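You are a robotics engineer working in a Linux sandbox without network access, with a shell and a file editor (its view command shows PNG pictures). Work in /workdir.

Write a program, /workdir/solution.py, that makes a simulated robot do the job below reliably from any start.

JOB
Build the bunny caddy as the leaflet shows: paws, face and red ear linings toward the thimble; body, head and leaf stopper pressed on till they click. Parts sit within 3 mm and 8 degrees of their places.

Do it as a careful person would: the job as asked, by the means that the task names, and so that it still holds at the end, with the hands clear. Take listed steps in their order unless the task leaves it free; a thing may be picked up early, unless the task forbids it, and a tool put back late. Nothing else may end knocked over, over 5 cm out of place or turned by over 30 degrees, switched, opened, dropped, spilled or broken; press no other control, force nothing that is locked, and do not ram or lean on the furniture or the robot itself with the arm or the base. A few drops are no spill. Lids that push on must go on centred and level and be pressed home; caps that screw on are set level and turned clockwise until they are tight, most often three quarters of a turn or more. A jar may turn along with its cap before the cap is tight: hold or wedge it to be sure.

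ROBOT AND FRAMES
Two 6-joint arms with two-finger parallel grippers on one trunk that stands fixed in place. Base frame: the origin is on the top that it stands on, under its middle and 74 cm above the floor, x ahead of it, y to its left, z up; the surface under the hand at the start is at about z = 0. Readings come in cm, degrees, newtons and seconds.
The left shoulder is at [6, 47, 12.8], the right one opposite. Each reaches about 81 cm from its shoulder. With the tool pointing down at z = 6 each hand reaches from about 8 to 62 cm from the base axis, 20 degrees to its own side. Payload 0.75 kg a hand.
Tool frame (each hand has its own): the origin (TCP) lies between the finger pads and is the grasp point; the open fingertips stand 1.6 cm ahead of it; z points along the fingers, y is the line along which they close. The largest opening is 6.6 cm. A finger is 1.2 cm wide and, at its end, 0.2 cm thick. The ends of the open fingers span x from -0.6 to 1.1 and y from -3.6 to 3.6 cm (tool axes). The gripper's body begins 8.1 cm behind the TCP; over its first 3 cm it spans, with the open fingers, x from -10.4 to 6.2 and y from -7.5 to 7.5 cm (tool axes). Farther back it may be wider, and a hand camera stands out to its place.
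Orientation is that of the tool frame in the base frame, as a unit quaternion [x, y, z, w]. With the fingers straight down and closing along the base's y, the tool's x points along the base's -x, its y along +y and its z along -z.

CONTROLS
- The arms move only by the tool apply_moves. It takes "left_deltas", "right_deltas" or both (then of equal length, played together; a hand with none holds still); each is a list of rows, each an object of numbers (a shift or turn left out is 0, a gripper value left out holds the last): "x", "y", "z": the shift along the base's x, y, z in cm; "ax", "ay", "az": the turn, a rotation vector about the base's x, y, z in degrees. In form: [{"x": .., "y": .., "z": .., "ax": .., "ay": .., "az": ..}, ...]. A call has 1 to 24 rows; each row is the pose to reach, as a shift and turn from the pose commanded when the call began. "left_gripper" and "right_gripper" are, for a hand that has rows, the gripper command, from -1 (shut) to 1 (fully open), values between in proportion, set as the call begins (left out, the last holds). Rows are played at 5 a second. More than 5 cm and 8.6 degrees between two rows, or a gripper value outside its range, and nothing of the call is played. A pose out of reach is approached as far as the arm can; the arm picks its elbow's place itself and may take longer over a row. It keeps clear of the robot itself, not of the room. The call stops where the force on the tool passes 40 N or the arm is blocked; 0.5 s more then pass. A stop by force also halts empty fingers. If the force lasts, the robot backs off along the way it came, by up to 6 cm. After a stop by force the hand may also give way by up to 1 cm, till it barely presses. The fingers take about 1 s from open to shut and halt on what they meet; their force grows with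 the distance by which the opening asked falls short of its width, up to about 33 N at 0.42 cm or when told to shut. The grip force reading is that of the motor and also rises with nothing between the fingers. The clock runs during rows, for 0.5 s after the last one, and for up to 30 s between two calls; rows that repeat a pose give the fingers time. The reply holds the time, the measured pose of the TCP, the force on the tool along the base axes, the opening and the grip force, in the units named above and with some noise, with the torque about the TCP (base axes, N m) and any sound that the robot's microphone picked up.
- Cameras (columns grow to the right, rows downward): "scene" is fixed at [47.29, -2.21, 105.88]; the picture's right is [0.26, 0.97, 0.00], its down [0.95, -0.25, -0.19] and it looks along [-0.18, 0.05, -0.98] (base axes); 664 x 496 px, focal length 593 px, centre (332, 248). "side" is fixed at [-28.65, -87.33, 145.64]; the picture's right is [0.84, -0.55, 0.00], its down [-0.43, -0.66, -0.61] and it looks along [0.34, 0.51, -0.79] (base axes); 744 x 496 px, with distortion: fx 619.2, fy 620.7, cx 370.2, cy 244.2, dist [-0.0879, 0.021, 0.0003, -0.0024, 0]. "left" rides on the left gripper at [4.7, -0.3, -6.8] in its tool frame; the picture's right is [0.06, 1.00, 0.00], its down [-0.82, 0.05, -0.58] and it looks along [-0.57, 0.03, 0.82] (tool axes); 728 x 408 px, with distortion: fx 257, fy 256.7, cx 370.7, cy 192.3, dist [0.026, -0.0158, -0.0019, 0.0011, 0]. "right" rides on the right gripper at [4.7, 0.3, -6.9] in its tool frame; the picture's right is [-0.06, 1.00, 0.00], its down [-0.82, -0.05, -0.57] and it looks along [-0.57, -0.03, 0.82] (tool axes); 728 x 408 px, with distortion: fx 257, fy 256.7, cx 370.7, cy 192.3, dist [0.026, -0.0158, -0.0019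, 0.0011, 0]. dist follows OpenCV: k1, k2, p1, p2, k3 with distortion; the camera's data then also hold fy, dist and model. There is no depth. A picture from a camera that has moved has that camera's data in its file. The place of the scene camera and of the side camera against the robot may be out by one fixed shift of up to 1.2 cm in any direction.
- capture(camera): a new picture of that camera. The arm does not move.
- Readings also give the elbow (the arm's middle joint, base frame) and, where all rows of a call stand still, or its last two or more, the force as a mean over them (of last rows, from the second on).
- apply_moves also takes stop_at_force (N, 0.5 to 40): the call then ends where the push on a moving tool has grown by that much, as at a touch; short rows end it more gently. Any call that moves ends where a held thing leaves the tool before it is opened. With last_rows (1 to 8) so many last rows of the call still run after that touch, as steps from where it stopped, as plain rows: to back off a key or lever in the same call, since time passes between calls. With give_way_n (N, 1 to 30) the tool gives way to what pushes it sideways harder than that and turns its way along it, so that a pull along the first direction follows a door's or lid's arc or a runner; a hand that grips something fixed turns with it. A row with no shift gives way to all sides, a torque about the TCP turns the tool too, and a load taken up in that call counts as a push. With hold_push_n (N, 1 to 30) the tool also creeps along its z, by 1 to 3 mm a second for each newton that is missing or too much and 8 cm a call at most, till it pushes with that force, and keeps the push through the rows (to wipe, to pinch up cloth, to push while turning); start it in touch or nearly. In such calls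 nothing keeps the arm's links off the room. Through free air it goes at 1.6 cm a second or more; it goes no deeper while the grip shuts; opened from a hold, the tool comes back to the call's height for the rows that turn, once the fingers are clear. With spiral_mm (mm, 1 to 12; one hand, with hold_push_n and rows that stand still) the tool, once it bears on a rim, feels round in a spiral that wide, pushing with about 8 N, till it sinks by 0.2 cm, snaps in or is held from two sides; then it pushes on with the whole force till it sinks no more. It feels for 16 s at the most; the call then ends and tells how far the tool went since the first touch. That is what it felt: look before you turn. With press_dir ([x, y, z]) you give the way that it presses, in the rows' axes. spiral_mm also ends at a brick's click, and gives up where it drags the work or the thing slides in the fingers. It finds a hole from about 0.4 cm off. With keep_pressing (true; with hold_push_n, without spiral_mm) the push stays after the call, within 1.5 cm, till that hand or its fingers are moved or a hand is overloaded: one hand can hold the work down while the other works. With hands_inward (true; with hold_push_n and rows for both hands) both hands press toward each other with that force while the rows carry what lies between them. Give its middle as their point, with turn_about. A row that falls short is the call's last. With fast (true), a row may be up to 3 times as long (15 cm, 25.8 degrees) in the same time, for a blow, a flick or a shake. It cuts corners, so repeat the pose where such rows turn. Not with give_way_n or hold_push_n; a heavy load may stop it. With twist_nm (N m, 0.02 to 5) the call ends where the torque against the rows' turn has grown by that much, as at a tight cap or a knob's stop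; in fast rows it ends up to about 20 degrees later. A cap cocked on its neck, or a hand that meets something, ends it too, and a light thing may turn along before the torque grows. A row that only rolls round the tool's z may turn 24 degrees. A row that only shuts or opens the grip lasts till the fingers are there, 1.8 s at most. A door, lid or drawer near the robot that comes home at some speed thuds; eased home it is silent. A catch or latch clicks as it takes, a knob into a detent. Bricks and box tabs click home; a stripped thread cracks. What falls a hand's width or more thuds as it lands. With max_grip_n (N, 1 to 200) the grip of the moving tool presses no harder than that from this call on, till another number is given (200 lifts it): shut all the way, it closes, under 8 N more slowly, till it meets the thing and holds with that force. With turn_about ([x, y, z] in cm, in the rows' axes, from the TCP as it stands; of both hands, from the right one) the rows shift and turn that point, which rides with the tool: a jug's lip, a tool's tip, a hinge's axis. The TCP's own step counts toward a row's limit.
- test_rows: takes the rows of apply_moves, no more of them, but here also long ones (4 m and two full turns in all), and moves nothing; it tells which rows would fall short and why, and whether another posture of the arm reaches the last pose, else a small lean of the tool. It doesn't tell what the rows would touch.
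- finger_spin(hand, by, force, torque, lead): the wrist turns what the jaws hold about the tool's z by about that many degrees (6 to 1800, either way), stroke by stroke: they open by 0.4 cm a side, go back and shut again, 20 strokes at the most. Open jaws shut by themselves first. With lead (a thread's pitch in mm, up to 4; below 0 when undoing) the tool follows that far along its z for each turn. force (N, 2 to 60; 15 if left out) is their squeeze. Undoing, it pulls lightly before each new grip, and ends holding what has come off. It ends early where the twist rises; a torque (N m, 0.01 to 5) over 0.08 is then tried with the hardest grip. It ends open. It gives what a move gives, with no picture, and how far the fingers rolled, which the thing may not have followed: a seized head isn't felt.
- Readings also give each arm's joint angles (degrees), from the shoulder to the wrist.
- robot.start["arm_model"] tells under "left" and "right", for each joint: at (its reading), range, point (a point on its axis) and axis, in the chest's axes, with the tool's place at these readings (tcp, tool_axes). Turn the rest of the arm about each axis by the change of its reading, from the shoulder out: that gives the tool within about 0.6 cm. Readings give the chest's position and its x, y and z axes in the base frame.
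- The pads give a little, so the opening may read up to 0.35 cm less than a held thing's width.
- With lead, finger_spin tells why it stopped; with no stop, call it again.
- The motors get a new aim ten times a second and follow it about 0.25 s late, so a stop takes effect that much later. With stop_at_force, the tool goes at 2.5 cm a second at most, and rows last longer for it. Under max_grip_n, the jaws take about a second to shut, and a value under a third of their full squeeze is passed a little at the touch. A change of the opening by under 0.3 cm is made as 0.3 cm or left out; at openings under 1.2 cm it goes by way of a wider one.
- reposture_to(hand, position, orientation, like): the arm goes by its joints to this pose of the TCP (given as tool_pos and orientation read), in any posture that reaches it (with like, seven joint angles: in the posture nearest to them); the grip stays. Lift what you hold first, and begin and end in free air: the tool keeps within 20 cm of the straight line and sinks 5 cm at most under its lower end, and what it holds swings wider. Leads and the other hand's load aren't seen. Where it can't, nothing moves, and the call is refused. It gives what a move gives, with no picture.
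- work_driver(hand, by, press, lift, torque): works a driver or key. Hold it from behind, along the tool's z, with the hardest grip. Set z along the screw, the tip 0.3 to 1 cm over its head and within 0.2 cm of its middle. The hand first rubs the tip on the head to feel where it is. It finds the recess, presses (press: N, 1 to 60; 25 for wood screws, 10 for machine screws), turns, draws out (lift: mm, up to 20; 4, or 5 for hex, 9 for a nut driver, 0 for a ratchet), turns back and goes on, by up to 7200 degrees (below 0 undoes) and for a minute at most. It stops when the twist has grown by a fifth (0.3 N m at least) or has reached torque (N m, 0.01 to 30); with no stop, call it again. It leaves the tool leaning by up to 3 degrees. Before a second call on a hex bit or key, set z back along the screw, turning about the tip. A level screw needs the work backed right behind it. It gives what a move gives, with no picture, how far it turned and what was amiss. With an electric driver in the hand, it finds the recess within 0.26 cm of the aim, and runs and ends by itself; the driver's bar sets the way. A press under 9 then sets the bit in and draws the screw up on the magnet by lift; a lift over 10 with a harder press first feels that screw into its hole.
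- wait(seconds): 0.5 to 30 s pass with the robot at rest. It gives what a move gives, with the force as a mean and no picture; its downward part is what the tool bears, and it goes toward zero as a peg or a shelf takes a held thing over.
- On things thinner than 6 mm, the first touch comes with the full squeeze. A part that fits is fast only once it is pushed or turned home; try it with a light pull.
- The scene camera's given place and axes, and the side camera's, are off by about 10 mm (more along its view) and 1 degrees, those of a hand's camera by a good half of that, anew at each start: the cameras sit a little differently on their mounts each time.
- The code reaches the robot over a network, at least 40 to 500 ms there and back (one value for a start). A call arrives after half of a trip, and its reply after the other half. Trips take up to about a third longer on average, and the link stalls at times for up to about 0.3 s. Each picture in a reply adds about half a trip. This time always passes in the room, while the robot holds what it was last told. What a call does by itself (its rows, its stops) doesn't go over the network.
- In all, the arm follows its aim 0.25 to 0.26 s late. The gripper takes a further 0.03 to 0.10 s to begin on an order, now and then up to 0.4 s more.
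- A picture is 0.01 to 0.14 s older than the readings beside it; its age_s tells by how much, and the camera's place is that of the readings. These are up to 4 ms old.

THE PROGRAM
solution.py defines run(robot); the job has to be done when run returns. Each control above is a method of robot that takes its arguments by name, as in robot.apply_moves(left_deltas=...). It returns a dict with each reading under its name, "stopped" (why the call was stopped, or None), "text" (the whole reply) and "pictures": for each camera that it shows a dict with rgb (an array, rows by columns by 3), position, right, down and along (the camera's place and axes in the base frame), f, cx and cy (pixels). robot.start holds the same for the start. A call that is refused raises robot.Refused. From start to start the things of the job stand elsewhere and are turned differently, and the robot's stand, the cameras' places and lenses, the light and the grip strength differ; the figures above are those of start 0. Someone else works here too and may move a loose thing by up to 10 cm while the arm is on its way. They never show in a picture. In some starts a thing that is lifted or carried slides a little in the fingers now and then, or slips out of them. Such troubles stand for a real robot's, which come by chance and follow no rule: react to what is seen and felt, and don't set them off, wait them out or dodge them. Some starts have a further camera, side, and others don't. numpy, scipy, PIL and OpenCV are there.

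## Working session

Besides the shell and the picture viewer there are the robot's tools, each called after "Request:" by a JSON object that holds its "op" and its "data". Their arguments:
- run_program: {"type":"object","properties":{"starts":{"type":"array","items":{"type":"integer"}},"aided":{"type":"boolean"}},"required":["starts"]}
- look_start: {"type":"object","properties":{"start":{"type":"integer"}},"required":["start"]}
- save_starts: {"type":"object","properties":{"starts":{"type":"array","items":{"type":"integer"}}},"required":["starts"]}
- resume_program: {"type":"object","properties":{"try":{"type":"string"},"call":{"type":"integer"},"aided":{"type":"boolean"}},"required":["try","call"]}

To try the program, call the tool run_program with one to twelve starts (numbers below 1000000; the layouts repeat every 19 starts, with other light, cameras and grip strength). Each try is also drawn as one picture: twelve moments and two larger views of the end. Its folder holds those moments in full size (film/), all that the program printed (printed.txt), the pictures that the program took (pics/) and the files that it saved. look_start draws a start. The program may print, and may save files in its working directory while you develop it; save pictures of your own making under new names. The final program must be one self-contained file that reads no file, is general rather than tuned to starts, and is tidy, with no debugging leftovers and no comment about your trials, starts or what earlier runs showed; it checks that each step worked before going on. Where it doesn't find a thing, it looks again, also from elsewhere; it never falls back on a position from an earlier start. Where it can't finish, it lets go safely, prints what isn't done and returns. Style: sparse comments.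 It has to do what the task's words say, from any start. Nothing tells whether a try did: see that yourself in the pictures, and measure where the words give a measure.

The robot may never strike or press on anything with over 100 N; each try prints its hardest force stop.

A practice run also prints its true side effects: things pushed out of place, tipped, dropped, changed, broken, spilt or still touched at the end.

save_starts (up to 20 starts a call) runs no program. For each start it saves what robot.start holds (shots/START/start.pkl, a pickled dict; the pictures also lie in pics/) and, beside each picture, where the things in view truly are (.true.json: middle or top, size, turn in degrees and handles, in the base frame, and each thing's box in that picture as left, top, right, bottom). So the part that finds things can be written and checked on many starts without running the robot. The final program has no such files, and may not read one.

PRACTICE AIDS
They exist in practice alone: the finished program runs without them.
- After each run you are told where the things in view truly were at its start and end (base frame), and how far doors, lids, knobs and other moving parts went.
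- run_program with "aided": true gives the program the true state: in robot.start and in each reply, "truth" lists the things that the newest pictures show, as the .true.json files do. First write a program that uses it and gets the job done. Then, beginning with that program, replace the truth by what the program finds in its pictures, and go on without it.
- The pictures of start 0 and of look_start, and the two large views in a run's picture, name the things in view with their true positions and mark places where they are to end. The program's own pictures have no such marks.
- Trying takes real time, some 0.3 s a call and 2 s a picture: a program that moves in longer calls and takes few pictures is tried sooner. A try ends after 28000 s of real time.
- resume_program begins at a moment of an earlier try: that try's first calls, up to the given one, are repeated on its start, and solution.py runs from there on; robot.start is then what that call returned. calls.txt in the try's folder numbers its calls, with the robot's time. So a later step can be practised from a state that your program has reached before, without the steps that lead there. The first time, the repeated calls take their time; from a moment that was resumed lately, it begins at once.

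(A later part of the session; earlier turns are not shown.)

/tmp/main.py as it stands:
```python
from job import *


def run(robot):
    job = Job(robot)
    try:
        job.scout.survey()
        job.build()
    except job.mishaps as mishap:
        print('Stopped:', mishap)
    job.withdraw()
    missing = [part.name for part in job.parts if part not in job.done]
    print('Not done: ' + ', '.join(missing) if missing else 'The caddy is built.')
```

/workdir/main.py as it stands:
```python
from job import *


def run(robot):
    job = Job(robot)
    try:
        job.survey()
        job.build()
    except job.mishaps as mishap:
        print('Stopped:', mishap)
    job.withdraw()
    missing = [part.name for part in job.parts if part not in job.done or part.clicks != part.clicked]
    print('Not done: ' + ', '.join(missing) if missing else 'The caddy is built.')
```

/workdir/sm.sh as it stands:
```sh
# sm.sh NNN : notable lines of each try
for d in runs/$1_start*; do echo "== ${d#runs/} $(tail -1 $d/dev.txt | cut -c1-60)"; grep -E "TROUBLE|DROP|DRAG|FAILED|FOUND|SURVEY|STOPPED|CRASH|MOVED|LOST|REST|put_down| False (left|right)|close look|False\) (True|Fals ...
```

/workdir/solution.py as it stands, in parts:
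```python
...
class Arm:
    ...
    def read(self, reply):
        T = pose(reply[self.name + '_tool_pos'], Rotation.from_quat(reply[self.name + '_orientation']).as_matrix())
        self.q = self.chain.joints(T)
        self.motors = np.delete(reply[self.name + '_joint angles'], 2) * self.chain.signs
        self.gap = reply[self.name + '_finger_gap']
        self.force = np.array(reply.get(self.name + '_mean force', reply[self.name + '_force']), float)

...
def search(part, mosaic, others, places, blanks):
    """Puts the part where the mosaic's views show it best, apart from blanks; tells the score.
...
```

Request:
{"op": "run_program", "data": {"starts": [76,77,78,79,80,81,82,83,93,94], "aided": true}}

```text
start 76: the program ran to its end; ended at 1462 s after 857 calls; force stops 0; side effects: none; picture: runs/031_start76/film.png
truly, at the start (base frame, cm): caddy base middle [29.5, -3.6, 3.7], turned -82.0 degrees; bunny collar middle [35.2, 24.5, 1.3], turned -86.0 degrees; wooden ear middle [43.4, 28.1, 4.4], turned -86.0 degrees; wooden ear middle [43.9, 21.1, 4.4], turned -86.0 degrees; pincushion middle [26.7, -42.3, 2.8], turned -33.0 degrees; wooden spool middle [50.2, -29.3, 1.6], turned -82.0 degrees; thimble middle [44.6, -16.2, 1.1], turned 95.0 degrees; carrot needle tube middle [20.7, -34.9, 1.1], turned 84.0 degrees; bunny body middle [29.4, 38.5, 2.0], turned 149.0 degrees; bunny head middle [16.9, 22.7, 2.4], turned -77.0 degrees; leaf stopper middle [48.6, -11.2, 0.8], turned 72.0 degrees; bunny parts board middle [36.7, 24.1, 1.1], turned -86.0 degrees; caddy notions parts board middle [36.0, -31.6, 1.2], turned -92.0 degrees; leaflet middle [62.3, -3.1, 13.3], turned -88.0 degrees
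truly, at the end (base frame, cm): caddy base middle [29.3, -3.6, 3.7], turned -82.0 degrees; bunny collar middle [31.1, -3.3, 9.0], turned 138.0 degrees; wooden ear middle [30.8, -1.3, 16.1], turned -83.0 degrees; wooden ear middle [31.2, -5.2, 16.2], turned -84.0 degrees; pincushion middle [27.1, 3.3, 3.6], turned -178.0 degrees; wooden spool middle [32.6, -10.6, 4.4], turned 61.0 degrees; thimble middle [25.4, -5.3, 3.4], turned 4.0 degrees; carrot needle tube middle [26.8, -11.3, 3.9], turned -180.0 degrees; bunny body middle [31.6, -3.3, 6.5], turned -84.0 degrees; bunny head middle [31.1, -3.3, 11.8], turned -84.0 degrees; leaf stopper middle [26.8, -11.3, 7.9], turned -15.0 degrees; caddy notions parts board middle [36.0, -31.6, 1.2], turned -92.0 degrees; doll quilt middle [34.1, -58.2, 1.9], its own corners [[31.7, -62.5, 0.1], [25.2, -57.1, 0.1], [47.2, -58.3, 0.1], [42.4, -69.7, 0.1]], 26% lying open; bunny parts board middle [36.3, 24.3, 1.1], turned -86.0 degrees
done 10 calls 857 pics 143

start 77: the program ran to its end; ended at 1144 s after 697 calls; force stops 0; side effects: none; picture: runs/031_start77/film.png
truly, at the start (base frame, cm): caddy base middle [26.7, 2.9, 3.7], turned -98.0 degrees; bunny collar middle [29.0, 33.6, 1.3], turned -85.0 degrees; wooden ear middle [37.2, 37.4, 4.4], turned -85.0 degrees; wooden ear middle [37.8, 30.4, 4.4], turned -85.0 degrees; pincushion middle [39.7, -2.2, 2.0], turned 31.0 degrees; wooden spool middle [26.9, -33.7, 2.9], turned 126.0 degrees; thimble middle [31.2, -45.5, 1.1], turned 41.0 degrees; carrot needle tube middle [41.7, 11.9, 3.2], turned -154.0 degrees; bunny body middle [16.2, 24.1, 2.0], turned -153.0 degrees; bunny head middle [21.7, 48.2, 2.4], turned 151.0 degrees; leaf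 stopper middle [13.8, -17.8, 0.8], turned 81.0 degrees; caddy notions parts board middle [27.7, -25.5, 1.2], turned -90.0 degrees; leaflet middle [56.7, -1.5, 13.3], turned -87.0 degrees; bunny parts board middle [30.5, 33.3, 1.1], turned -85.0 degrees; doll quilt middle [29.1, -53.2, 1.9], its own corners [[26.7, -57.5, 0.1], [20.2, -52.1, 0.1], [42.2, -53.3, 0.1], [37.4, -64.7, 0.1]], 26% lying open
truly, at the end (base frame, cm): caddy base middle [26.7, 2.9, 3.7], turned -98.0 degrees; bunny collar middle [28.5, 2.7, 9.0], turned 116.0 degrees; wooden ear middle [28.8, 4.6, 16.1], turned -97.0 degrees; wooden ear middle [28.2, 0.7, 16.2], turned -98.0 degrees; pincushion middle [26.5, 10.1, 3.6], turned 38.0 degrees; wooden spool middle [27.9, -4.7, 4.4], turned -70.0 degrees; thimble middle [22.4, 2.2, 3.4], turned 143.0 degrees; carrot needle tube middle [22.2, -3.7, 3.9], turned -162.0 degrees; bunny body middle [29.0, 2.6, 6.5], turned -98.0 degrees; bunny head middle [28.5, 2.7, 11.8], turned -98.0 degrees; leaf stopper middle [22.2, -3.7, 7.9], turned -120.0 degrees; bunny parts board middle [30.0, 33.3, 1.1], turned -85.0 degrees; doll quilt middle [29.1, -53.2, 1.9], its own corners [[26.7, -57.5, 0.1], [20.2, -52.1, 0.1], [42.2, -53.3, 0.1], [37.4, -64.7, 0.1]], 26% lying open; caddy notions parts board middle [27.7, -25.5, 1.2], turned -90.0 degrees
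done 10 calls 697 pics 125

start 78: the program ran to its end; ended at 1245 s after 768 calls; force stops 0; side effects: none; picture: runs/031_start78/film.png
truly, at the start (base frame, cm): caddy base middle [31.7, 0.5, 3.7], turned -102.0 degrees; bunny collar middle [33.3, 30.8, 1.3], turned -89.0 degrees; wooden ear middle [41.7, 33.9, 4.4], turned -89.0 degrees; wooden ear middle [41.8, 26.9, 4.4], turned -89.0 degrees; pincushion middle [43.3, -16.1, 2.8], turned -8.0 degrees; wooden spool middle [33.4, -42.7, 2.1], turned 134.0 degrees; thimble middle [47.9, -1.1, 1.1], turned -61.0 degrees; carrot needle tube middle [13.4, -7.7, 3.2], turned 70.0 degrees; bunny body middle [36.5, 17.9, 2.8], turned -9.0 degrees; bunny head middle [38.3, 41.2, 3.2], turned -2.0 degrees; leaf stopper middle [41.9, -35.0, 1.6], turned -93.0 degrees; caddy notions parts board middle [33.6, -26.5, 1.2], turned -90.0 degrees; bunny parts board middle [34.8, 30.3, 1.1], turned -89.0 degrees; leaflet middle [61.3, 4.0, 13.3], turned -91.0 degrees
truly, at the end (base frame, cm): caddy base middle [31.6, 0.5, 3.7], turned -103.0 degrees; bunny collar middle [33.4, 0.2, 9.0], turned 121.0 degrees; wooden ear middle [32.8, -1.7, 16.2], turned -107.0 degrees; wooden ear middle [34.0, 2.0, 16.1], turned -106.0 degrees; pincushion middle [32.0, 7.8, 3.6], turned -104.0 degrees; wooden spool middle [32.2, -7.2, 4.4], turned 64.0 degrees; thimble middle [27.4, 0.3, 3.4], turned -79.0 degrees; carrot needle tube middle [26.6, -5.7, 3.9], turned 84.0 degrees; bunny body middle [33.9, 0.0, 6.5], turned -106.0 degrees; bunny head middle [33.4, 0.1, 11.8], turned -107.0 degrees; leaf stopper middle [26.6, -5.7, 7.9], turned -66.0 degrees; bunny parts board middle [34.5, 30.4, 1.1],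 turned -90.0 degrees; doll quilt middle [34.1, -53.2, 1.9], its own corners [[31.7, -57.5, 0.1], [25.2, -52.1, 0.1], [47.2, -53.3, 0.1], [42.4, -64.7, 0.1]], 26% lying open; caddy notions parts board middle [33.6, -26.5, 1.2], turned -90.0 degrees
done 10 calls 768 pics 132

start 79: the program ran to its end; ended at 1720 s after 840 calls; force stops 0; side effects: none; picture: runs/031_start79/film.png
truly, at the start (base frame, cm): caddy base middle [34.5, 2.6, 3.7], turned -84.0 degrees; bunny collar middle [32.5, 33.5, 1.3], turned -103.0 degrees; wooden ear middle [41.5, 34.5, 4.4], turned -103.0 degrees; wooden ear middle [39.9, 27.7, 4.4], turned -103.0 degrees; pincushion middle [20.9, -37.8, 2.8], turned -162.0 degrees; wooden spool middle [15.3, -22.3, 1.6], turned -90.0 degrees; thimble middle [27.1, -15.5, 1.9], turned 39.0 degrees; carrot needle tube middle [56.8, -26.1, 3.2], turned -161.0 degrees; bunny body middle [37.8, 42.4, 2.8], turned -35.0 degrees; bunny head middle [21.1, -4.2, 2.4], turned -37.0 degrees; leaf stopper middle [37.9, -33.2, 1.6], turned 107.0 degrees; caddy notions parts board middle [29.9, -25.5, 1.2], turned -85.0 degrees; leaflet middle [59.9, 2.3, 13.3], turned -89.0 degrees; bunny parts board middle [33.9, 32.7, 1.1], turned -103.0 degrees
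truly, at the end (base frame, cm): caddy base middle [34.4, 2.7, 3.7], turned -85.0 degrees; bunny collar middle [36.2, 2.9, 9.0], turned 114.0 degrees; wooden ear middle [36.1, 4.8, 16.1], turned -85.0 degrees; wooden ear middle [36.4, 0.9, 16.1], turned -86.0 degrees; pincushion middle [32.5, 9.7, 3.6], turned 23.0 degrees; wooden spool middle [37.4, -4.4, 4.4], turned 67.0 degrees; thimble middle [30.4, 1.0, 3.4], turned -168.0 degrees; carrot needle tube middle [31.6, -4.8, 3.9], turned 176.0 degrees; bunny body middle [36.7, 2.9, 6.5], turned -87.0 degrees; bunny head middle [36.2, 2.9, 11.8], turned -86.0 degrees; leaf stopper middle [31.6, -4.8, 7.9], turned -170.0 degrees; bunny parts board middle [33.7, 32.7, 1.1], turned -103.0 degrees; doll quilt middle [34.1, -53.2, 1.9], its own corners [[31.7, -57.5, 0.1], [25.2, -52.1, 0.1], [47.3, -53.2, 0.1], [42.5, -64.7, 0.1]], 26% lying open; caddy notions parts board middle [29.9, -25.5, 1.2], turned -85.0 degrees
done 10 calls 840 pics 152

start 80: the program ran to its end; ended at 1344 s after 789 calls; force stops 0; side effects: none; picture: runs/031_start80/film.png
truly, at the start (base frame, cm): caddy base middle [30.1, 1.3, 3.7], turned -92.0 degrees; bunny collar middle [32.0, 33.4, 1.3], turned -83.0 degrees; wooden ear middle [40.0, 37.5, 4.4], turned -83.0 degrees; wooden ear middle [40.9, 30.5, 4.4], turned -83.0 degrees; pincushion middle [46.9, 8.0, 2.0], turned 115.0 degrees; wooden spool middle [43.7, -4.3, 2.1], turned 161.0 degrees; thimble middle [48.2, -18.2, 1.1], turned -160.0 degrees; carrot needle tube middle [43.9, -10.2, 3.2], turned 102.0 degrees; bunny body middle [18.4, 19.1, 2.0], turned -140.0 degrees; bunny head middle [51.7, 31.2, 2.4], turned 147.0 degrees; leaf stopper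 middle [25.9, -26.6, 1.6], turned 107.0 degrees; bunny parts board middle [33.6, 33.1, 1.1], turned -83.0 degrees; caddy notions parts board middle [31.1, -29.5, 1.2], turned -103.0 degrees; leaflet middle [61.7, 4.6, 13.3], turned -88.0 degrees; doll quilt middle [34.1, -53.2, 1.9], its own corners [[31.7, -57.5, 0.1], [25.2, -52.1, 0.1], [47.3, -53.2, 0.1], [42.5, -64.7, 0.1]], 26% lying open
truly, at the end (base frame, cm): caddy base middle [30.0, 1.4, 3.7], turned -92.0 degrees; bunny collar middle [31.8, 1.3, 9.0], turned -43.0 degrees; wooden ear middle [31.7, -0.7, 16.1], turned -93.0 degrees; wooden ear middle [32.0, 3.3, 16.1], turned -92.0 degrees; pincushion middle [29.2, 8.5, 3.6], turned 171.0 degrees; wooden spool middle [31.9, -6.1, 4.4], turned -146.0 degrees; thimble middle [25.7, 0.3, 3.4], turned 101.0 degrees; carrot needle tube middle [26.2, -5.7, 3.9], turned 94.0 degrees; bunny body middle [32.3, 1.3, 6.5], turned -93.0 degrees; bunny head middle [31.8, 1.3, 11.8], turned -93.0 degrees; leaf stopper middle [26.2, -5.7, 7.9], turned -175.0 degrees; bunny parts board middle [33.1, 33.1, 1.1], turned -82.0 degrees; caddy notions parts board middle [31.1, -29.5, 1.2], turned -103.0 degrees; doll quilt middle [34.1, -53.2, 1.9], its own corners [[31.7, -57.5, 0.1], [25.2, -52.1, 0.1], [47.3, -53.2, 0.1], [42.5, -64.7, 0.1]], 26% lying open
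done 10 calls 789 pics 141

start 81: the program ran to its end; ended at 1275 s after 725 calls; force stops 0; side effects: none; picture: runs/031_start81/film.png
truly, at the start (base frame, cm): caddy base middle [30.9, 0.7, 3.7], turned -73.0 degrees; bunny collar middle [29.3, 33.2, 1.3], turned -96.0 degrees; wooden ear middle [38.1, 35.3, 4.4], turned -96.0 degrees; wooden ear middle [37.4, 28.3, 4.4], turned -96.0 degrees; pincushion middle [33.3, -16.1, 2.4], turned 52.0 degrees; wooden spool middle [22.1, -42.4, 2.5], turned 7.0 degrees; thimble middle [3.7, -7.2, 1.1], turned 88.0 degrees; carrot needle tube middle [20.4, -36.2, 4.0], turned -179.0 degrees; bunny body middle [12.8, 15.0, 2.0], turned 124.0 degrees; bunny head middle [10.7, 23.2, 2.4], turned -106.0 degrees; leaf stopper middle [41.1, -34.6, 1.4], turned -38.0 degrees; caddy notions parts board middle [29.9, -29.6, 1.2], turned -95.0 degrees; leaflet middle [56.0, -0.1, 13.3], turned -88.0 degrees; bunny parts board middle [30.7, 32.5, 1.1], turned -96.0 degrees; doll quilt middle [29.1, -53.2, 1.9], its own corners [[26.7, -57.5, 0.1], [20.2, -52.1, 0.1], [42.3, -53.2, 0.1], [37.5, -64.7, 0.1]], 26% lying open
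truly, at the end (base frame, cm): caddy base middle [30.8, 0.6, 3.7], turned -75.0 degrees; bunny collar middle [32.4, 1.1, 9.0], turned 174.0 degrees; wooden ear middle [31.9, 3.0, 16.2], turned -73.0 degrees; wooden ear middle [32.9, -0.8, 16.2], turned -74.0 degrees; pincushion middle [27.7, 7.2, 3.6], turned -15.0 degrees; wooden spool middle [34.9, -5.9, 4.4], turned -118.0 degrees; thimble middle [27.0, -1.6, 3.4], turned -50.0 degrees; carrot needle tube middle [29.2, -7.3, 3.9], turned 59.0 degrees; bunny body middle [33.0, 1.2, 6.5], turned -75.0 degrees; bunny head middle [32.5, 1.1, 11.8], turned -74.0 degrees; leaf stopper middle [29.2, -7.3, 7.9], turned -74.0 degrees; bunny parts board middle [30.5, 32.6, 1.1], turned -95.0 degrees; caddy notions parts board middle [29.9, -29.6, 1.2], turned -95.0 degrees; doll quilt middle [29.1, -53.2, 1.9], its own corners [[26.7, -57.5, 0.1], [20.2, -52.1, 0.1], [42.3, -53.2, 0.1], [37.5, -64.7, 0.1]], 26% lying open
done 10 calls 725 pics 127

start 82: the program ran to its end; ended at 1537 s after 823 calls; force stops 0; side effects: none; picture: runs/031_start82/film.png
truly, at the start (base frame, cm): caddy base middle [33.4, 2.5, 3.7], turned -88.0 degrees; bunny collar middle [30.2, 28.3, 1.3], turned -92.0 degrees; wooden ear middle [38.8, 31.0, 4.4], turned -92.0 degrees; wooden ear middle [38.6, 24.0, 4.4], turned -92.0 degrees; pincushion middle [18.9, -3.1, 2.0], turned -97.0 degrees; wooden spool middle [44.2, -11.2, 2.1], turned 165.0 degrees; thimble middle [47.1, 3.4, 1.1], turned -52.0 degrees; carrot needle tube middle [13.3, -11.7, 3.2], turned -92.0 degrees; bunny body middle [17.8, 15.5, 2.0], turned -169.0 degrees; bunny head middle [48.1, 30.7, 2.4], turned -63.0 degrees; leaf stopper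 middle [19.4, -31.8, 0.8], turned 158.0 degrees; bunny parts board middle [31.7, 27.7, 1.1], turned -92.0 degrees; caddy notions parts board middle [33.6, -28.0, 1.2], turned -92.0 degrees; leaflet middle [62.4, -0.4, 13.3], turned -89.0 degrees
truly, at the end (base frame, cm): caddy base middle [33.3, 2.5, 3.7], turned -90.0 degrees; bunny collar middle [35.1, 2.4, 9.0], turned 18.0 degrees; wooden ear middle [35.0, 0.6, 16.2], turned -91.0 degrees; wooden ear middle [35.1, 4.5, 16.1], turned -90.0 degrees; pincushion middle [32.1, 9.7, 3.6], turned -62.0 degrees; wooden spool middle [35.5, -4.9, 4.4], turned -70.0 degrees; thimble middle [29.2, 1.3, 3.4], turned 24.0 degrees; carrot needle tube middle [29.7, -4.7, 3.9], turned -61.0 degrees; bunny body middle [35.6, 2.5, 6.5], turned -91.0 degrees; bunny head middle [35.1, 2.5, 11.8], turned -91.0 degrees; leaf stopper middle [29.7, -4.7, 7.9], turned 122.0 degrees; doll quilt middle [34.1, -53.2, 1.9], its own corners [[31.7, -57.5, 0.1], [25.2, -52.1, 0.1], [47.3, -53.2, 0.1], [42.5, -64.7, 0.1]], 26% lying open; bunny parts board middle [31.6, 27.7, 1.1], turned -92.0 degrees; caddy notions parts board middle [33.6, -28.0, 1.2], turned -92.0 degrees
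done 10 calls 823 pics 147

start 83: the program ran to its end; ended at 1241 s after 753 calls; force stops 1, the hardest at 40 N; side effects: none; picture: runs/031_start83/film.png
truly, at the start (base frame, cm): caddy base middle [33.1, 0.3, 3.7], turned -81.0 degrees; bunny collar middle [30.0, 28.7, 1.3], turned -80.0 degrees; wooden ear middle [37.8, 33.2, 4.4], turned -80.0 degrees; wooden ear middle [39.0, 26.3, 4.4], turned -80.0 degrees; pincushion middle [36.0, -15.8, 2.8], turned -87.0 degrees; wooden spool middle [35.3, -40.3, 2.9], turned 139.0 degrees; thimble middle [28.3, -43.2, 0.9], turned 8.0 degrees; carrot needle tube middle [21.4, -1.7, 3.2], turned 174.0 degrees; bunny body middle [37.0, 41.1, 3.0], turned 28.0 degrees; bunny head middle [43.9, 21.0, 3.2], turned 134.0 degrees; leaf stopper middle [18.7, -29.8, 1.6], turned 165.0 degrees; caddy notions parts board middle [29.4, -29.4, 1.2], turned -77.0 degrees; bunny parts board middle [31.5, 28.5, 1.1], turned -80.0 degrees; leaflet middle [61.3, -0.1, 13.3], turned -92.0 degrees
truly, at the end (base frame, cm): caddy base middle [32.7, 0.3, 3.7], turned -81.0 degrees; bunny collar middle [34.5, 0.6, 9.0], turned -57.0 degrees; wooden ear middle [34.6, -1.3, 16.1], turned -84.0 degrees; wooden ear middle [34.3, 2.6, 16.1], turned -84.0 degrees; pincushion middle [30.5, 7.3, 3.6], turned 143.0 degrees; wooden spool middle [36.0, -6.6, 4.4], turned -161.0 degrees; thimble middle [28.8, -1.6, 3.4], turned 141.0 degrees; carrot needle tube middle [30.3, -7.3, 3.9], turned 13.0 degrees; bunny body middle [35.0, 0.7, 6.5], turned -83.0 degrees; bunny head middle [34.5, 0.6, 11.8], turned -85.0 degrees; leaf stopper middle [30.3, -7.3, 7.9], turned -78.0 degrees; caddy notions parts board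 middle [29.4, -29.4, 1.2], turned -77.0 degrees; bunny parts board middle [31.4, 28.6, 1.1], turned -79.0 degrees; doll quilt middle [34.1, -53.2, 1.9], its own corners [[31.7, -57.5, 0.1], [25.2, -52.1, 0.1], [47.3, -53.2, 0.1], [42.5, -64.7, 0.1]], 26% lying open
done 10 calls 753 pics 129

start 93: the program ran to its end; ended at 1501 s after 885 calls; force stops 0; side effects: none; picture: runs/031_start93/film.png
truly, at the start (base frame, cm): caddy base middle [34.8, 3.7, 3.7], turned -93.0 degrees; bunny collar middle [30.5, 33.2, 1.3], turned -86.0 degrees; wooden ear middle [38.8, 36.8, 4.4], turned -86.0 degrees; wooden ear middle [39.2, 29.8, 4.4], turned -86.0 degrees; pincushion middle [21.7, -18.4, 2.6], turned 13.0 degrees; wooden spool middle [49.3, -22.4, 2.1], turned -76.0 degrees; thimble middle [23.4, -40.9, 1.1], turned -60.0 degrees; carrot needle tube middle [22.3, -3.7, 3.2], turned 99.0 degrees; bunny body middle [19.0, 14.2, 2.0], turned -84.0 degrees; bunny head middle [42.3, 15.7, 2.2], turned -16.0 degrees; leaf stopper middle [43.4, -17.7, 1.6], turned 31.0 degrees; caddy notions parts board middle [33.6, -26.5, 1.2], turned -90.0 degrees; bunny parts board middle [32.0, 32.8, 1.1], turned -86.0 degrees; leaflet middle [59.1, 4.9, 13.3], turned -92.0 degrees; doll quilt middle [34.1, -53.2, 1.9], its own corners [[31.7, -57.5, 0.1], [25.2, -52.1, 0.1], [47.3, -53.2, 0.1], [42.5, -64.7, 0.1]], 26% lying open
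truly, at the end (base frame, cm): caddy base middle [34.8, 3.5, 3.7], turned -95.0 degrees; bunny collar middle [36.6, 3.3, 9.0], turned 43.0 degrees; wooden ear middle [36.8, 5.3, 16.1], turned -94.0 degrees; wooden ear middle [36.5, 1.3, 16.1], turned -95.0 degrees; pincushion middle [34.2, 10.8, 3.6], turned -149.0 degrees; wooden spool middle [36.4, -4.0, 4.4], turned 51.0 degrees; thimble middle [30.5, 2.6, 3.4], turned 69.0 degrees; carrot needle tube middle [30.7, -3.4, 3.9], turned -117.0 degrees; bunny body middle [37.1, 3.3, 6.5], turned -95.0 degrees; bunny head middle [36.6, 3.3, 11.8], turned -95.0 degrees; leaf stopper middle [30.7, -3.4, 7.9], turned 126.0 degrees; bunny parts board middle [31.9, 32.9, 1.1], turned -86.0 degrees; doll quilt middle [34.1, -53.2, 1.9], its own corners [[31.7, -57.5, 0.1], [25.2, -52.1, 0.1], [47.3, -53.2, 0.1], [42.5, -64.7, 0.1]], 26% lying open; caddy notions parts board middle [33.6, -26.5, 1.2], turned -90.0 degrees
done 10 calls 885 pics 141

start 94: the program ran to its end; ended at 1383 s after 868 calls; force stops 1, the hardest at 45 N; side effects: none; picture: runs/031_start94/film.png
truly, at the start (base frame, cm): caddy base middle [31.3, 0.6, 3.7], turned -94.0 degrees; bunny collar middle [33.7, 30.1, 1.3], turned -74.0 degrees; wooden ear middle [41.1, 35.3, 4.4], turned -74.0 degrees; wooden ear middle [43.0, 28.6, 4.4], turned -74.0 degrees; pincushion middle [17.9, -29.6, 2.5], turned -10.0 degrees; wooden spool middle [46.5, -22.2, 2.1], turned -84.0 degrees; thimble middle [38.8, -19.3, 1.9], turned -89.0 degrees; carrot needle tube middle [16.8, -5.0, 3.2], turned -85.0 degrees; bunny body middle [28.6, 24.4, 2.8], turned -57.0 degrees; bunny head middle [24.8, 37.4, 3.2], turned 36.0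 degrees; leaf stopper middle [16.1, -15.8, 0.8], turned 92.0 degrees; bunny parts board middle [35.3, 30.1, 1.1], turned -74.0 degrees; caddy notions parts board middle [30.1, -29.4, 1.2], turned -88.0 degrees; leaflet middle [61.6, -0.9, 13.3], turned -89.0 degrees
truly, at the end (base frame, cm): caddy base middle [31.0, 0.9, 3.7], turned -94.0 degrees; bunny collar middle [32.8, 0.8, 9.0], turned 53.0 degrees; wooden ear middle [32.3, -1.1, 16.2], turned -94.0 degrees; wooden ear middle [32.6, 2.9, 16.2], turned -95.0 degrees; pincushion middle [30.3, 8.2, 3.6], turned -176.0 degrees; wooden spool middle [32.6, -6.6, 4.4], turned -24.0 degrees; thimble middle [26.6, 0.0, 3.4], turned -89.0 degrees; carrot needle tube middle [26.9, -6.0, 3.9], turned 5.0 degrees; bunny body middle [33.3, 0.7, 6.5], turned -95.0 degrees; bunny head middle [32.7, 0.8, 11.9], turned -95.0 degrees; leaf stopper middle [26.9, -6.0, 7.9], turned 53.0 degrees; caddy notions parts board middle [30.1, -29.4, 1.2], turned -88.0 degrees; doll quilt middle [34.1, -53.2, 1.9], its own corners [[31.7, -57.5, 0.1], [25.2, -52.1, 0.1], [47.3, -53.2, 0.1], [42.5, -64.7, 0.1]], 26% lying open; bunny parts board middle [34.9, 30.0, 1.1], turned -73.0 degrees
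done 10 calls 868 pics 146
```

```bash
cd /workdir && ./sm.sh 031 130 12 | grep -v "regard 1 False\|put_down body\|pick body True"; grep -E "push|inspect head" runs/031_start94/dev.txt runs/031_start83/dev.txt | cut -c1-250 | sed 's/runs.031_//'
```

```text
== 031_start76  857 p143   servo glide [0.2 0.2 0.1] clear 2.0 planned 2.0
  87 p31    close look left ear [42.8 28.1  4.4] 2
 709 p122 pick carrot True right REST score -1.3 tilts 24 28 h 4.7 cost 0.44 w 2.42 gap 2.38
 733 p123 put_down carrot [44.  -0.4  0.9]
== 031_start77  697 p125   servo glide [0.4 0.2 0.7] clear 2.0 planned 2.0
  84 p30    close look collar [28.7 34.   1.2] 2
== 031_start78  768 p132   servo glide [0.4 0.2 0.8] clear 2.0 planned 2.0
 661 p117 pick leaf stopper True right REST score -4.0 tilts 4 5 h 1.715 cost 1.54 w 3.43 gap 3.38
 678 p118 put_down leaf stopper [ 27.4 -31.1   1.6]
== 031_start79  840 p152   servo glide [0.2 0.3 1.1] clear 2.0 planned 2.0
  87 p31    close look leaf stopper [ 37.6 -33.1   1.6] 2
  93 p33    close look thimble [ 27.  -15.5   1.8] 2
 100 p35    close look right ear [39.7 27.7  4.2] 2
 106 p37    close look left ear [41.1 34.6  4.4] 2
 449 p90  confirm TROUBLE the thimble is not where it was
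 472 p96    close look thimble [ 26.9 -15.3   1.7] 2
 472 p96  FOUND thimble [ 26.9 -15.5   2. ] tilt 0 ([27.1, -15.5, 1.9], 39.0, 0)
 731 p137 pick leaf stopper True right REST score -2.6 tilts 18 2 h 2.6 cost 0.54 w 1.62 gap 1.61
 754 p138 put_down leaf stopper [ 25.9 -16.4   1.5]
== 031_start80  789 p141   servo glide [0.3 0.2 0.9] clear 2.0 planned 2.0
 206 p49  confirm TROUBLE the head is not where it was
 237 p58    close look head [60.3 31.1  2.4] 2
 237 p58  FOUND head [60.3 31.1  2.3] tilt 0 ([60.1, 31.0, 2.4], 146.0, 0)
== 031_start81  725 p127   servo glide [0.2 0.2 0.8] clear 2.0 planned 2.0
== 031_start82  823 p147   servo glide [0.5 0.2 0.5] clear 2.0 planned 2.0
  73 p29  SURVEY wrong body [17.9 15.4  2.1] tilt 101 ([12.0, 26.3, 2.2], 160.0, 101)
  80 p31  confirm TROUBLE the body is not where it was
  99 p37    close look body [12.1 26.3  2.3] 2
  99 p37  FOUND body [12.  26.2  2.2] tilt 101 ([12.0, 26.3, 2.2], 160.0, 101)
== 031_start83  753 p129   servo glide [0.2 0.1 0.9] clear 2.0 planned 2.0
 317 p62    FAILED play stopped in row 3 (left hand): the force on the tool passed its limit at 40 N (th [-63.  26.  69.  11.  68.
 437 p82  pick thimble True right REST score -2.0 tilts 16 18 h 1.0 cost 0.54 w 1.67 gap 1.76
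 455 p83  put_down thimble [ 25.1 -21.9   1.6]
== 031_start93  885 p141   servo glide [0.3 0.1 1. ] clear 2.0 planned 2.0
 263 p54  pick head True left REST score -1.6 tilts 13 51 h 2.2 cost 0.16 w 5.2 gap 4.75
 280 p55  put_down head [18.7  6.4  2.6]
 294 p59  pick head False left REST score -1.3 tilts 34 36 h 2.2 cost 0.16 w 5.2 gap 6.6
 315 p61  pick head True right REST score -1.3 tilts 32 36 h 2.2 cost 0.16 w 5.2 gap 4.98
 334 p62  put_down head [18.4  6.8  2.2]
 763 p124 pick leaf stopper True right REST score -2.0 tilts 11 13 h 2.1 cost 0.54 w 1.5 gap 1.58
 786 p125 put_down leaf stopper [ 27.5 -17.    1.6]
== 031_start94  868 p146   servo glide [0.7 0.2 0.8] clear 2.0 planned 2.0
  80 p30    close look thimble [ 38.3 -19.7   1.8] 2
 185 p46  inspect body (array([0.01, 0.19, 0.1 , 4.41]), False) False ([33.5, 0.6, 6.6], -98.0, 0)
 310 p60    FAILED play stopped in row 3 (left hand): the force on the tool passed its limit at 45 N (th [ -57.   30.   66.   -7. 
start94/dev.txt: 310 p60    push z/Fz 0/9 -4/4 -4/-1 -3/2 1/3 1/11 -5/10 -8/12 -8/20 -8/23 -8/25 -9/23 -9/27 -9/30 -8/41 moved [ 0.05  0.05 -0.08] [ 0.4  0.4 -0.1] ['snap']
start94/dev.txt: 417 p78  inspect head (array([0.04, 0.54, 1.18, 0.01]), True) False ([32.8, 1.0, 12.3], -93.0, 1)
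start94/dev.txt: 432 p78    push z/Fz 0/13 -3/8 -4/7 -30/11 moved [-0.02  0.02 -0.3 ] [0.7 0.6 0.4] ['snap']
start94/dev.txt: 436 p80  inspect head (array([0.06, 0.14, 2.42, 0.27]), True) True ([32.7, 1.0, 11.9], -93.0, 3)
start94/dev.txt: 823 p136   push z/Fz 0/9 -4/16 -13/15 moved [-0.09 -0.11 -0.13] [-0.3  0.2  0.3] ['snap']
start94/dev.txt: 861 p146 inspect head (array([0.02, 0.1 , 1.41, 0.61]), True) True ([32.7, 0.8, 11.9], -95.0, 1)
start83/dev.txt: 173 p41    push z/Fz 0/17 -2/13 -2/9 -5/15 -5/17 -12/19 moved [-0.    0.11 -0.12] [0.6 0.  0.1] ['snap']
start83/dev.txt: 295 p62  inspect head (array([0.06, 0.73, 5.77, 1.61]), True) False ([35.0, 0.8, 12.5], -83.0, 6)
start83/dev.txt: 317 p62    push z/Fz 0/17 -2/11 -12/8 -12/11 -12/11 -12/19 -16/25 -17/26 -19/31 -52/28 moved [-0.21 -0.   -0.52] [ 0.7  1.  -0.3] ['snap']
start83/dev.txt: 321 p64  inspect head (array([0.07, 0.07, 1.39, 2.48]), True) True ([34.8, 0.8, 11.8], -84.0, 1)
start83/dev.txt: 728 p123   push z/Fz 0/12 moved [0. 0. 0.] [0. 0. 0.] ['snap']
start83/dev.txt: 747 p129 inspect head (array([0.  , 0.03, 0.94, 1.63]), True) True ([34.5, 0.6, 11.8], -85.0, 0)
```

```bash
cd /workdir && ./b main.py && wc solution.py && awk 'length>120' solution.py | wc -l && awk '{ if (length>m) m=length } END {print m}' solution.py && python3 - <<'EOF'
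import ast,re,collections
s=open('/workdir/solution.py').read(); t=ast.parse(s)
names=collections.Counter(re.findall(r'[A-Za-z_]\w*',s))
defs=set()
for n in ast.walk(t):
    if isinstance(n,(ast.FunctionDef,ast.ClassDef)): defs.add(n.name)
    elif isinstance(n,ast.Name) and isinstance(n.ctx,ast.Store): defs.add(n.id)
    elif isinstance(n,ast.Attribute) and isinstance(n.ctx,ast.Store): defs.add(n.attr)
    elif isinstance(n,ast.alias): defs.add(n.asname or n.name)
    elif isinstance(n,ast.arg): defs.add(n.arg)
print('used once:',sorted(d for d in defs if names[d]<2))
top=collections.Counter(n.name for n in t.body if isinstance(n,(ast.FunctionDef,ast.ClassDef))); print('dups',[k for k,v in top.items() if v>1])
print([l for l in s.split('\n') if re.search(r'open\(|pickle|truth|np\.save|imwrite|time\.|start ?\d',l)])
print('prints:',[l.strip() for l in s.split('\n') if 'print(' in l])
print('comments:',[l.strip() for l in s.split('\n') if '#' in l])
EOF
sed -n 1,22p geo.py
```

```text
  2580  16006 127317 solution.py
21
131
used once: []
dups []
[]
prints: ["print('While withdrawing:', mishap)", "print('Stopped:', mishap)", "print('Not done: ' + ', '.join(missing) if missing else 'The caddy is built.')"]
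comments: ['# ---------------------------------------------------------------- poses', '# ---------------------------------------------------------------- shapes', '# Each piece gives its edge lines as seen from an eye, casts rays, and tells its distance from points.', '# ---------------------------------------------------------------- kinematics', '# ---------------------------------------------------------------- the kit', '# Each part has its origin under its middle and faces its -y.', '# ---------------------------------------------------------------- pictures', '# Log red/green and blue/green of each paint, and their spread in strength and in hue.', '# ---------------------------------------------------------------- arms', '# Share of the way from shoulder to elbow, or from elbow to wrist, and radius.', "# What may be wrong in an arm's readings: joint zeros, the camera's mount, the stand's place and tilt.", '# Degrees by which friction holds each joint behind its command, and the least turn that counts as a move.', '# N cm per degree.', '# ---------------------------------------------------------------- moving and looking', '# What a move puts up with: cm aside, cm in height, degrees.', '# ---------------------------------------------------------------- calibration', '# ---------------------------------------------------------------- finding things', "# From the head's centre: the ear slots, the neck hole, the eyes and the nose.", '# ---------------------------------------------------------------- choosing a grip', '# ---------------------------------------------------------------- the job', '# Looking', '# Handling', '# The steps']
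from contextlib import contextmanager, suppress
from copy import copy
from functools import cached_property
from itertools import chain

import cv2
import numpy as np
from scipy.linalg import block_diag
from scipy.ndimage import binary_closing, binary_opening, distance_transform_edt, gaussian_filter, label, map_coordinates
from scipy.ndimage import maximum_filter
from scipy.spatial import ConvexHull
from scipy.spatial.transform import Rotation

X_AXIS, Y_AXIS, UP = np.eye(3)


# ---------------------------------------------------------------- poses

def norm(v):
    return np.sqrt(np.einsum('...i,...i', v, v))
```

```bash
cd /workdir && for f in geo kin parts vision arm rig calib find grip job main; do awk -v f=$f 'length>120 {print f":"NR": "$0}' $f.py; done
```

```text
geo:9: from scipy.ndimage import binary_closing, binary_opening, distance_transform_edt, gaussian_filter, label, map_coordinates
parts:123:     body = Part('body', BODY, BLUE, 2.4, rests(0, rolls=range(0, 360, 30)) + rests(85, 101.5, rolls=(-38, -142), step=15),
parts:130:                  head, (0.82 * side, 0, 3.38), 1.25, 15 * side, faced=True) for name, side in (('right ear', 1), ('left ear', -1))]
rig:86:                     hand=arm.name, position=T[:3, 3].tolist(), orientation=Rotation.from_matrix(T[:3, :3]).as_quat().tolist(),
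find:28:                 self.layers[z].append((view, cells, X[cells], view.colours(uv), 25 / np.maximum(norm(X[cells] - view.eye), 20)))
find:66:         blob = np.max([gaussian_filter(votes, 0.35 * size / self.STEP) - 0.7 * gaussian_filter(votes, 1.6 * size / self.STEP)
find:96: LEAFLET_PLAN = [(WHITE, 1, grid(np.arange(-20, 21, 2), [0.7, 1.5])), (WHITE, -1, grid(np.arange(-20, 21, 2), [-0.7, -2])),
find:103:         return (view.shows(rays + view.eye) & (cast_all(solids, view.eye, unit(rays))[0] > norm(rays) - 2.5)).mean() > 0.6
find:192:     light = np.array([view.colours(view.pixels(across))[:, 0] for view in views if view.shows(across).all()]).reshape(-1, 3)
find:194:     return np.interp((np.min(tops, 0) - points[:, 2]).max(), (0.45, 0.85), (1, 0.3)) * np.interp(lighter, (-0.2, 0.1), (0.3, 1))
find:250:         resting = refined(first, (8, 6, 4, 3, 2), np.where(np.abs(first[2, :3]) > 0.7, [[0.05], [20]], [[3], [0.5]]).ravel())
find:283:     scores = match(part.shape, poses, shifts, views, [(thing.shape, thing.pose) for thing in others]) - 0.04 * shifts.any(1)
find:319:         if score > (0.15 if untouched else 0.25) and norm(part.pose[:3, 3] - place[:3, 3]) < 1.2 and not blank(middle[:2]):
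find:326:         if blank(xy) or any(isinstance(t, Part) and t.shape.distance(at(inv(t.pose), column)).min() < -0.2 for t in others):
find:392:             value = np.array([(framed[k] & (cast_all(rig.fixtures + arm.bulk(q[k])[1:], eyes[k], unit(cells - eyes[k]))[0]
find:394:             if len(best) and rig.go_to_one(arm, q[best[np.argsort(0.03 * effort(arm, q[best]) - value / (value.max() + 1e-9))]]):
find:428:                             np.abs(at(inv(known[board]) @ part.pose, part.shape.middle)[:2]) < board.shape.half[:2]).all():
find:447:                 view = rig.watch(arm, at(part.pose, part.shape.probes), [view.eye for view in views], (part,), (13, 26), (35, 88))
job:86:             poses = tool @ pose(PAD_X * X_AXIS + 0.5 * UP, ry(np.arange(-54, 55, 9))) @ shifted(held, -PAD_X * X_AXIS - 0.5 * UP)
job:271:             probes = np.vstack([at(part.placed(rig.tools()), part.shape.probes), at(part.goal, MOUTH + UP * part.depth)])
job:301:             scores.append(np.minimum(arm.chain.room(q).min(0), 20) - tilt / 2 + 15 * np.minimum(clear, 1) - 99 * (clear < 0.05))
```

```bash
cd /workdir && cat calib.py
```

```text
from rig import *


# ---------------------------------------------------------------- calibration

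LOOSE = np.array([3, 3, 3, 20, 20, 20])
FLAT = np.array([1, 1, 0.002, 0.01, 0.01, 5])
STILL = (1e-4, 1e-4)


def best_match(shape, poses, shifts, views, others=(), blur=0.25):
    scores = match(shape, poses, shifts, views, others, blur)
    i, j = np.unravel_index(scores.argmax(), scores.shape)
    return shifted(poses[i], shifts[j])


def spot_base(view):
    """A first guess at the base from its mint top, front and back either way."""
    xs, ys = np.arange(5, 55, 0.5), np.arange(-35, 35, 0.5)
    X = grid(xs, ys, [DECK])
    mint = (likeness(view.colours(view.pixels(X)), MINT) > 0.3) & view.shows(X)
    mint = cv2.morphologyEx(mint.reshape(len(xs), -1).astype('u1'), cv2.MORPH_OPEN, np.ones((5, 5), 'u1'))
    count, labels, stats, _ = cv2.connectedComponentsWithStats(mint)
    if count < 2 or stats[1:, 4].max() < 400:
        return []
    centre, (w, h), turned = cv2.minAreaRect(X[labels.ravel() == 1 + stats[1:, 4].argmax(), :2].astype('f4'))
    return [pose([*centre, 0], rz(turned + (0 if w > h else 90) + flip)) for flip in (0, 180)]


def sight_base(view, guess):
    """The base's pose as this view alone has it, and the fit's score."""
    poses = [shifted(guess @ pose(R=rz(a)), UP * z) for a in np.arange(-9, 10, 4.5) for z in (-2, 0, 2)]
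    steps = np.arange(-5, 5.1, 0.7)
    base = Thing('base', BASE, best_match(BASE, poses, grid(steps, steps, [0]), [view], blur=0.7))
    fit = Fit({base: LOOSE}, [view], reaches=(12, 9, 6, 4, 3, 2, 2), sway=STILL)
    return base.pose, fit.score[base] * (fit.count[base] > 60)


class Calibration:
    """Finds each arm's faults, and the base's place, from how the base looks to the hand cameras."""

    NOISE = np.repeat([0.03, 0.12], 3)

    def __init__(self, rig):
        self.rig, self.base, self.sightings, self.views = rig, None, [], []
        self.information = np.diag(np.r_[1 / DOUBT, 1 / DOUBT, 0.01, 0.01, 0.01] ** 2)
        self.misfit = np.zeros(0)
        for arm in rig.arms:
            arm.correct(np.zeros(len(DOUBT)))

    def rows(self, arm, q):
        J = np.zeros((6, 2 * len(DOUBT) + 3))
        first = self.rig.arms.index(arm) * len(DOUBT)
        J[:, first:first + len(DOUBT)] = arm.sensitivity(q, self.base[:3, 3])
        J[[0, 1, 5], [-3, -2, -1]] = -1
        return J / self.NOISE[:, None]

    def solve(self):
        arms = self.rig.arms
        stiffness = np.r_[1 / DOUBT, 1 / DOUBT, 0.01, 0.01, 0.01] ** 2
        for width in (300, 100, 30, 10, 6, 6, 6):
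            H, g = np.diag(stiffness), -stiffness * np.r_[arms[0].fault, arms[1].fault, 0, 0, 0]
            misfit = []
            for arm, q, seen in self.sightings:
                J, r = self.rows(arm, q), offset(self.base, arm.tool(q) @ arm.mount @ seen) / self.NOISE
                w = 1 / (1 + (r @ r) / width ** 2)
                H += w * J.T @ J
                g += w * J.T @ r
                misfit.append(norm(r))
            step = np.linalg.solve(H, g)
            for arm, change in zip(arms, np.split(step[:-3], 2)):
                arm.correct(arm.fault + change)
            self.base = nudged(self.base, np.r_[step[-3:-1], 0, 0, 0, step[-1]])
        self.information, self.misfit = H, np.array(misfit)

    def find_base(self, arm):
        for target in ((30, 0, 0), (30, 12, 0), (30, -12, 0), (20, 0, 0), (40, 0, 0)):
            q = self.rig.viewpoints(arm, target, (30, 36), (55, 85), off_axis=(50, 56))
            if self.rig.go_to_one(arm, q[np.argsort(effort(arm, q))]):
                view = self.rig.capture(arm, calibrated=False)
                T, score = max((sight_base(view, guess) for guess in spot_base(view)), key=lambda found: found[1],
                               default=(None, 0))
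                if score > 0.35:
                    self.base = pose(T[:3, 3] * [1, 1, 0], rz(azimuth(T[:3, 0])))
                    self.sightings.append((arm, view.q, inv(view.pose) @ T))
                    return
        raise Trouble('the caddy base was not found')

    def add_view(self, arm):
        """Takes the view of the base that tells the most for the least travel."""
        outline = at(self.base, [(*p, DECK) for p in rounded(23, 15, 3, 3)] + [(0, 0, DECK)])
        q = self.rig.viewpoints(arm, at(self.base, [0, 0, DECK]), (17, 30), (40, 88))
        q = q[in_sight(arm, q, outline)[0].mean(1) > 0.75][:120]
        spread = np.linalg.inv(self.information)
        gain = np.array([np.linalg.slogdet(np.eye(6) + J @ spread @ J.T)[1] for J in (self.rows(arm, a) for a in q)])
        if not self.rig.go_to_one(arm, q[np.argsort(0.4 * effort(arm, q) - gain)]):
            return
        view = self.rig.capture(arm, calibrated=False)
        T, score = sight_base(view, self.base)
        if score > 0.35:
            self.sightings.append((arm, view.q, inv(view.pose) @ T))
            self.views.append((arm, view))
            self.solve()

    def good(self, arm):
        return sum(a is arm and misfit < 5 for (a, _, _), misfit in zip(self.sightings, self.misfit))

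    def run(self):
        """Tells whether the views agree; the arms take turns, so that it shows if the base is moved meanwhile."""
        left, right = self.rig.arms
        self.find_base(left)
        for arm, enough in ((left, 5), (right, 7), (left, 7)):
            for _ in range(enough - self.good(arm) + 3):
                if self.good(arm) < enough:
                    self.add_view(arm)
            self.rig.park(arm)
            if self.good(arm) < enough:
                return False
        for arm, view in self.views:
            view.pose = view.reckoned = arm.tool(view.q) @ arm.mount
        return self.good(right) >= 6


def calibrate(rig):
    """Calibrates the arms; tells the base's pose and the views of it."""
    for _ in range(5):
        calibration = Calibration(rig)
        if calibration.run():
            return calibration.base, [view for _, view in calibration.views]
    raise Trouble('the views of the base do not agree')
```

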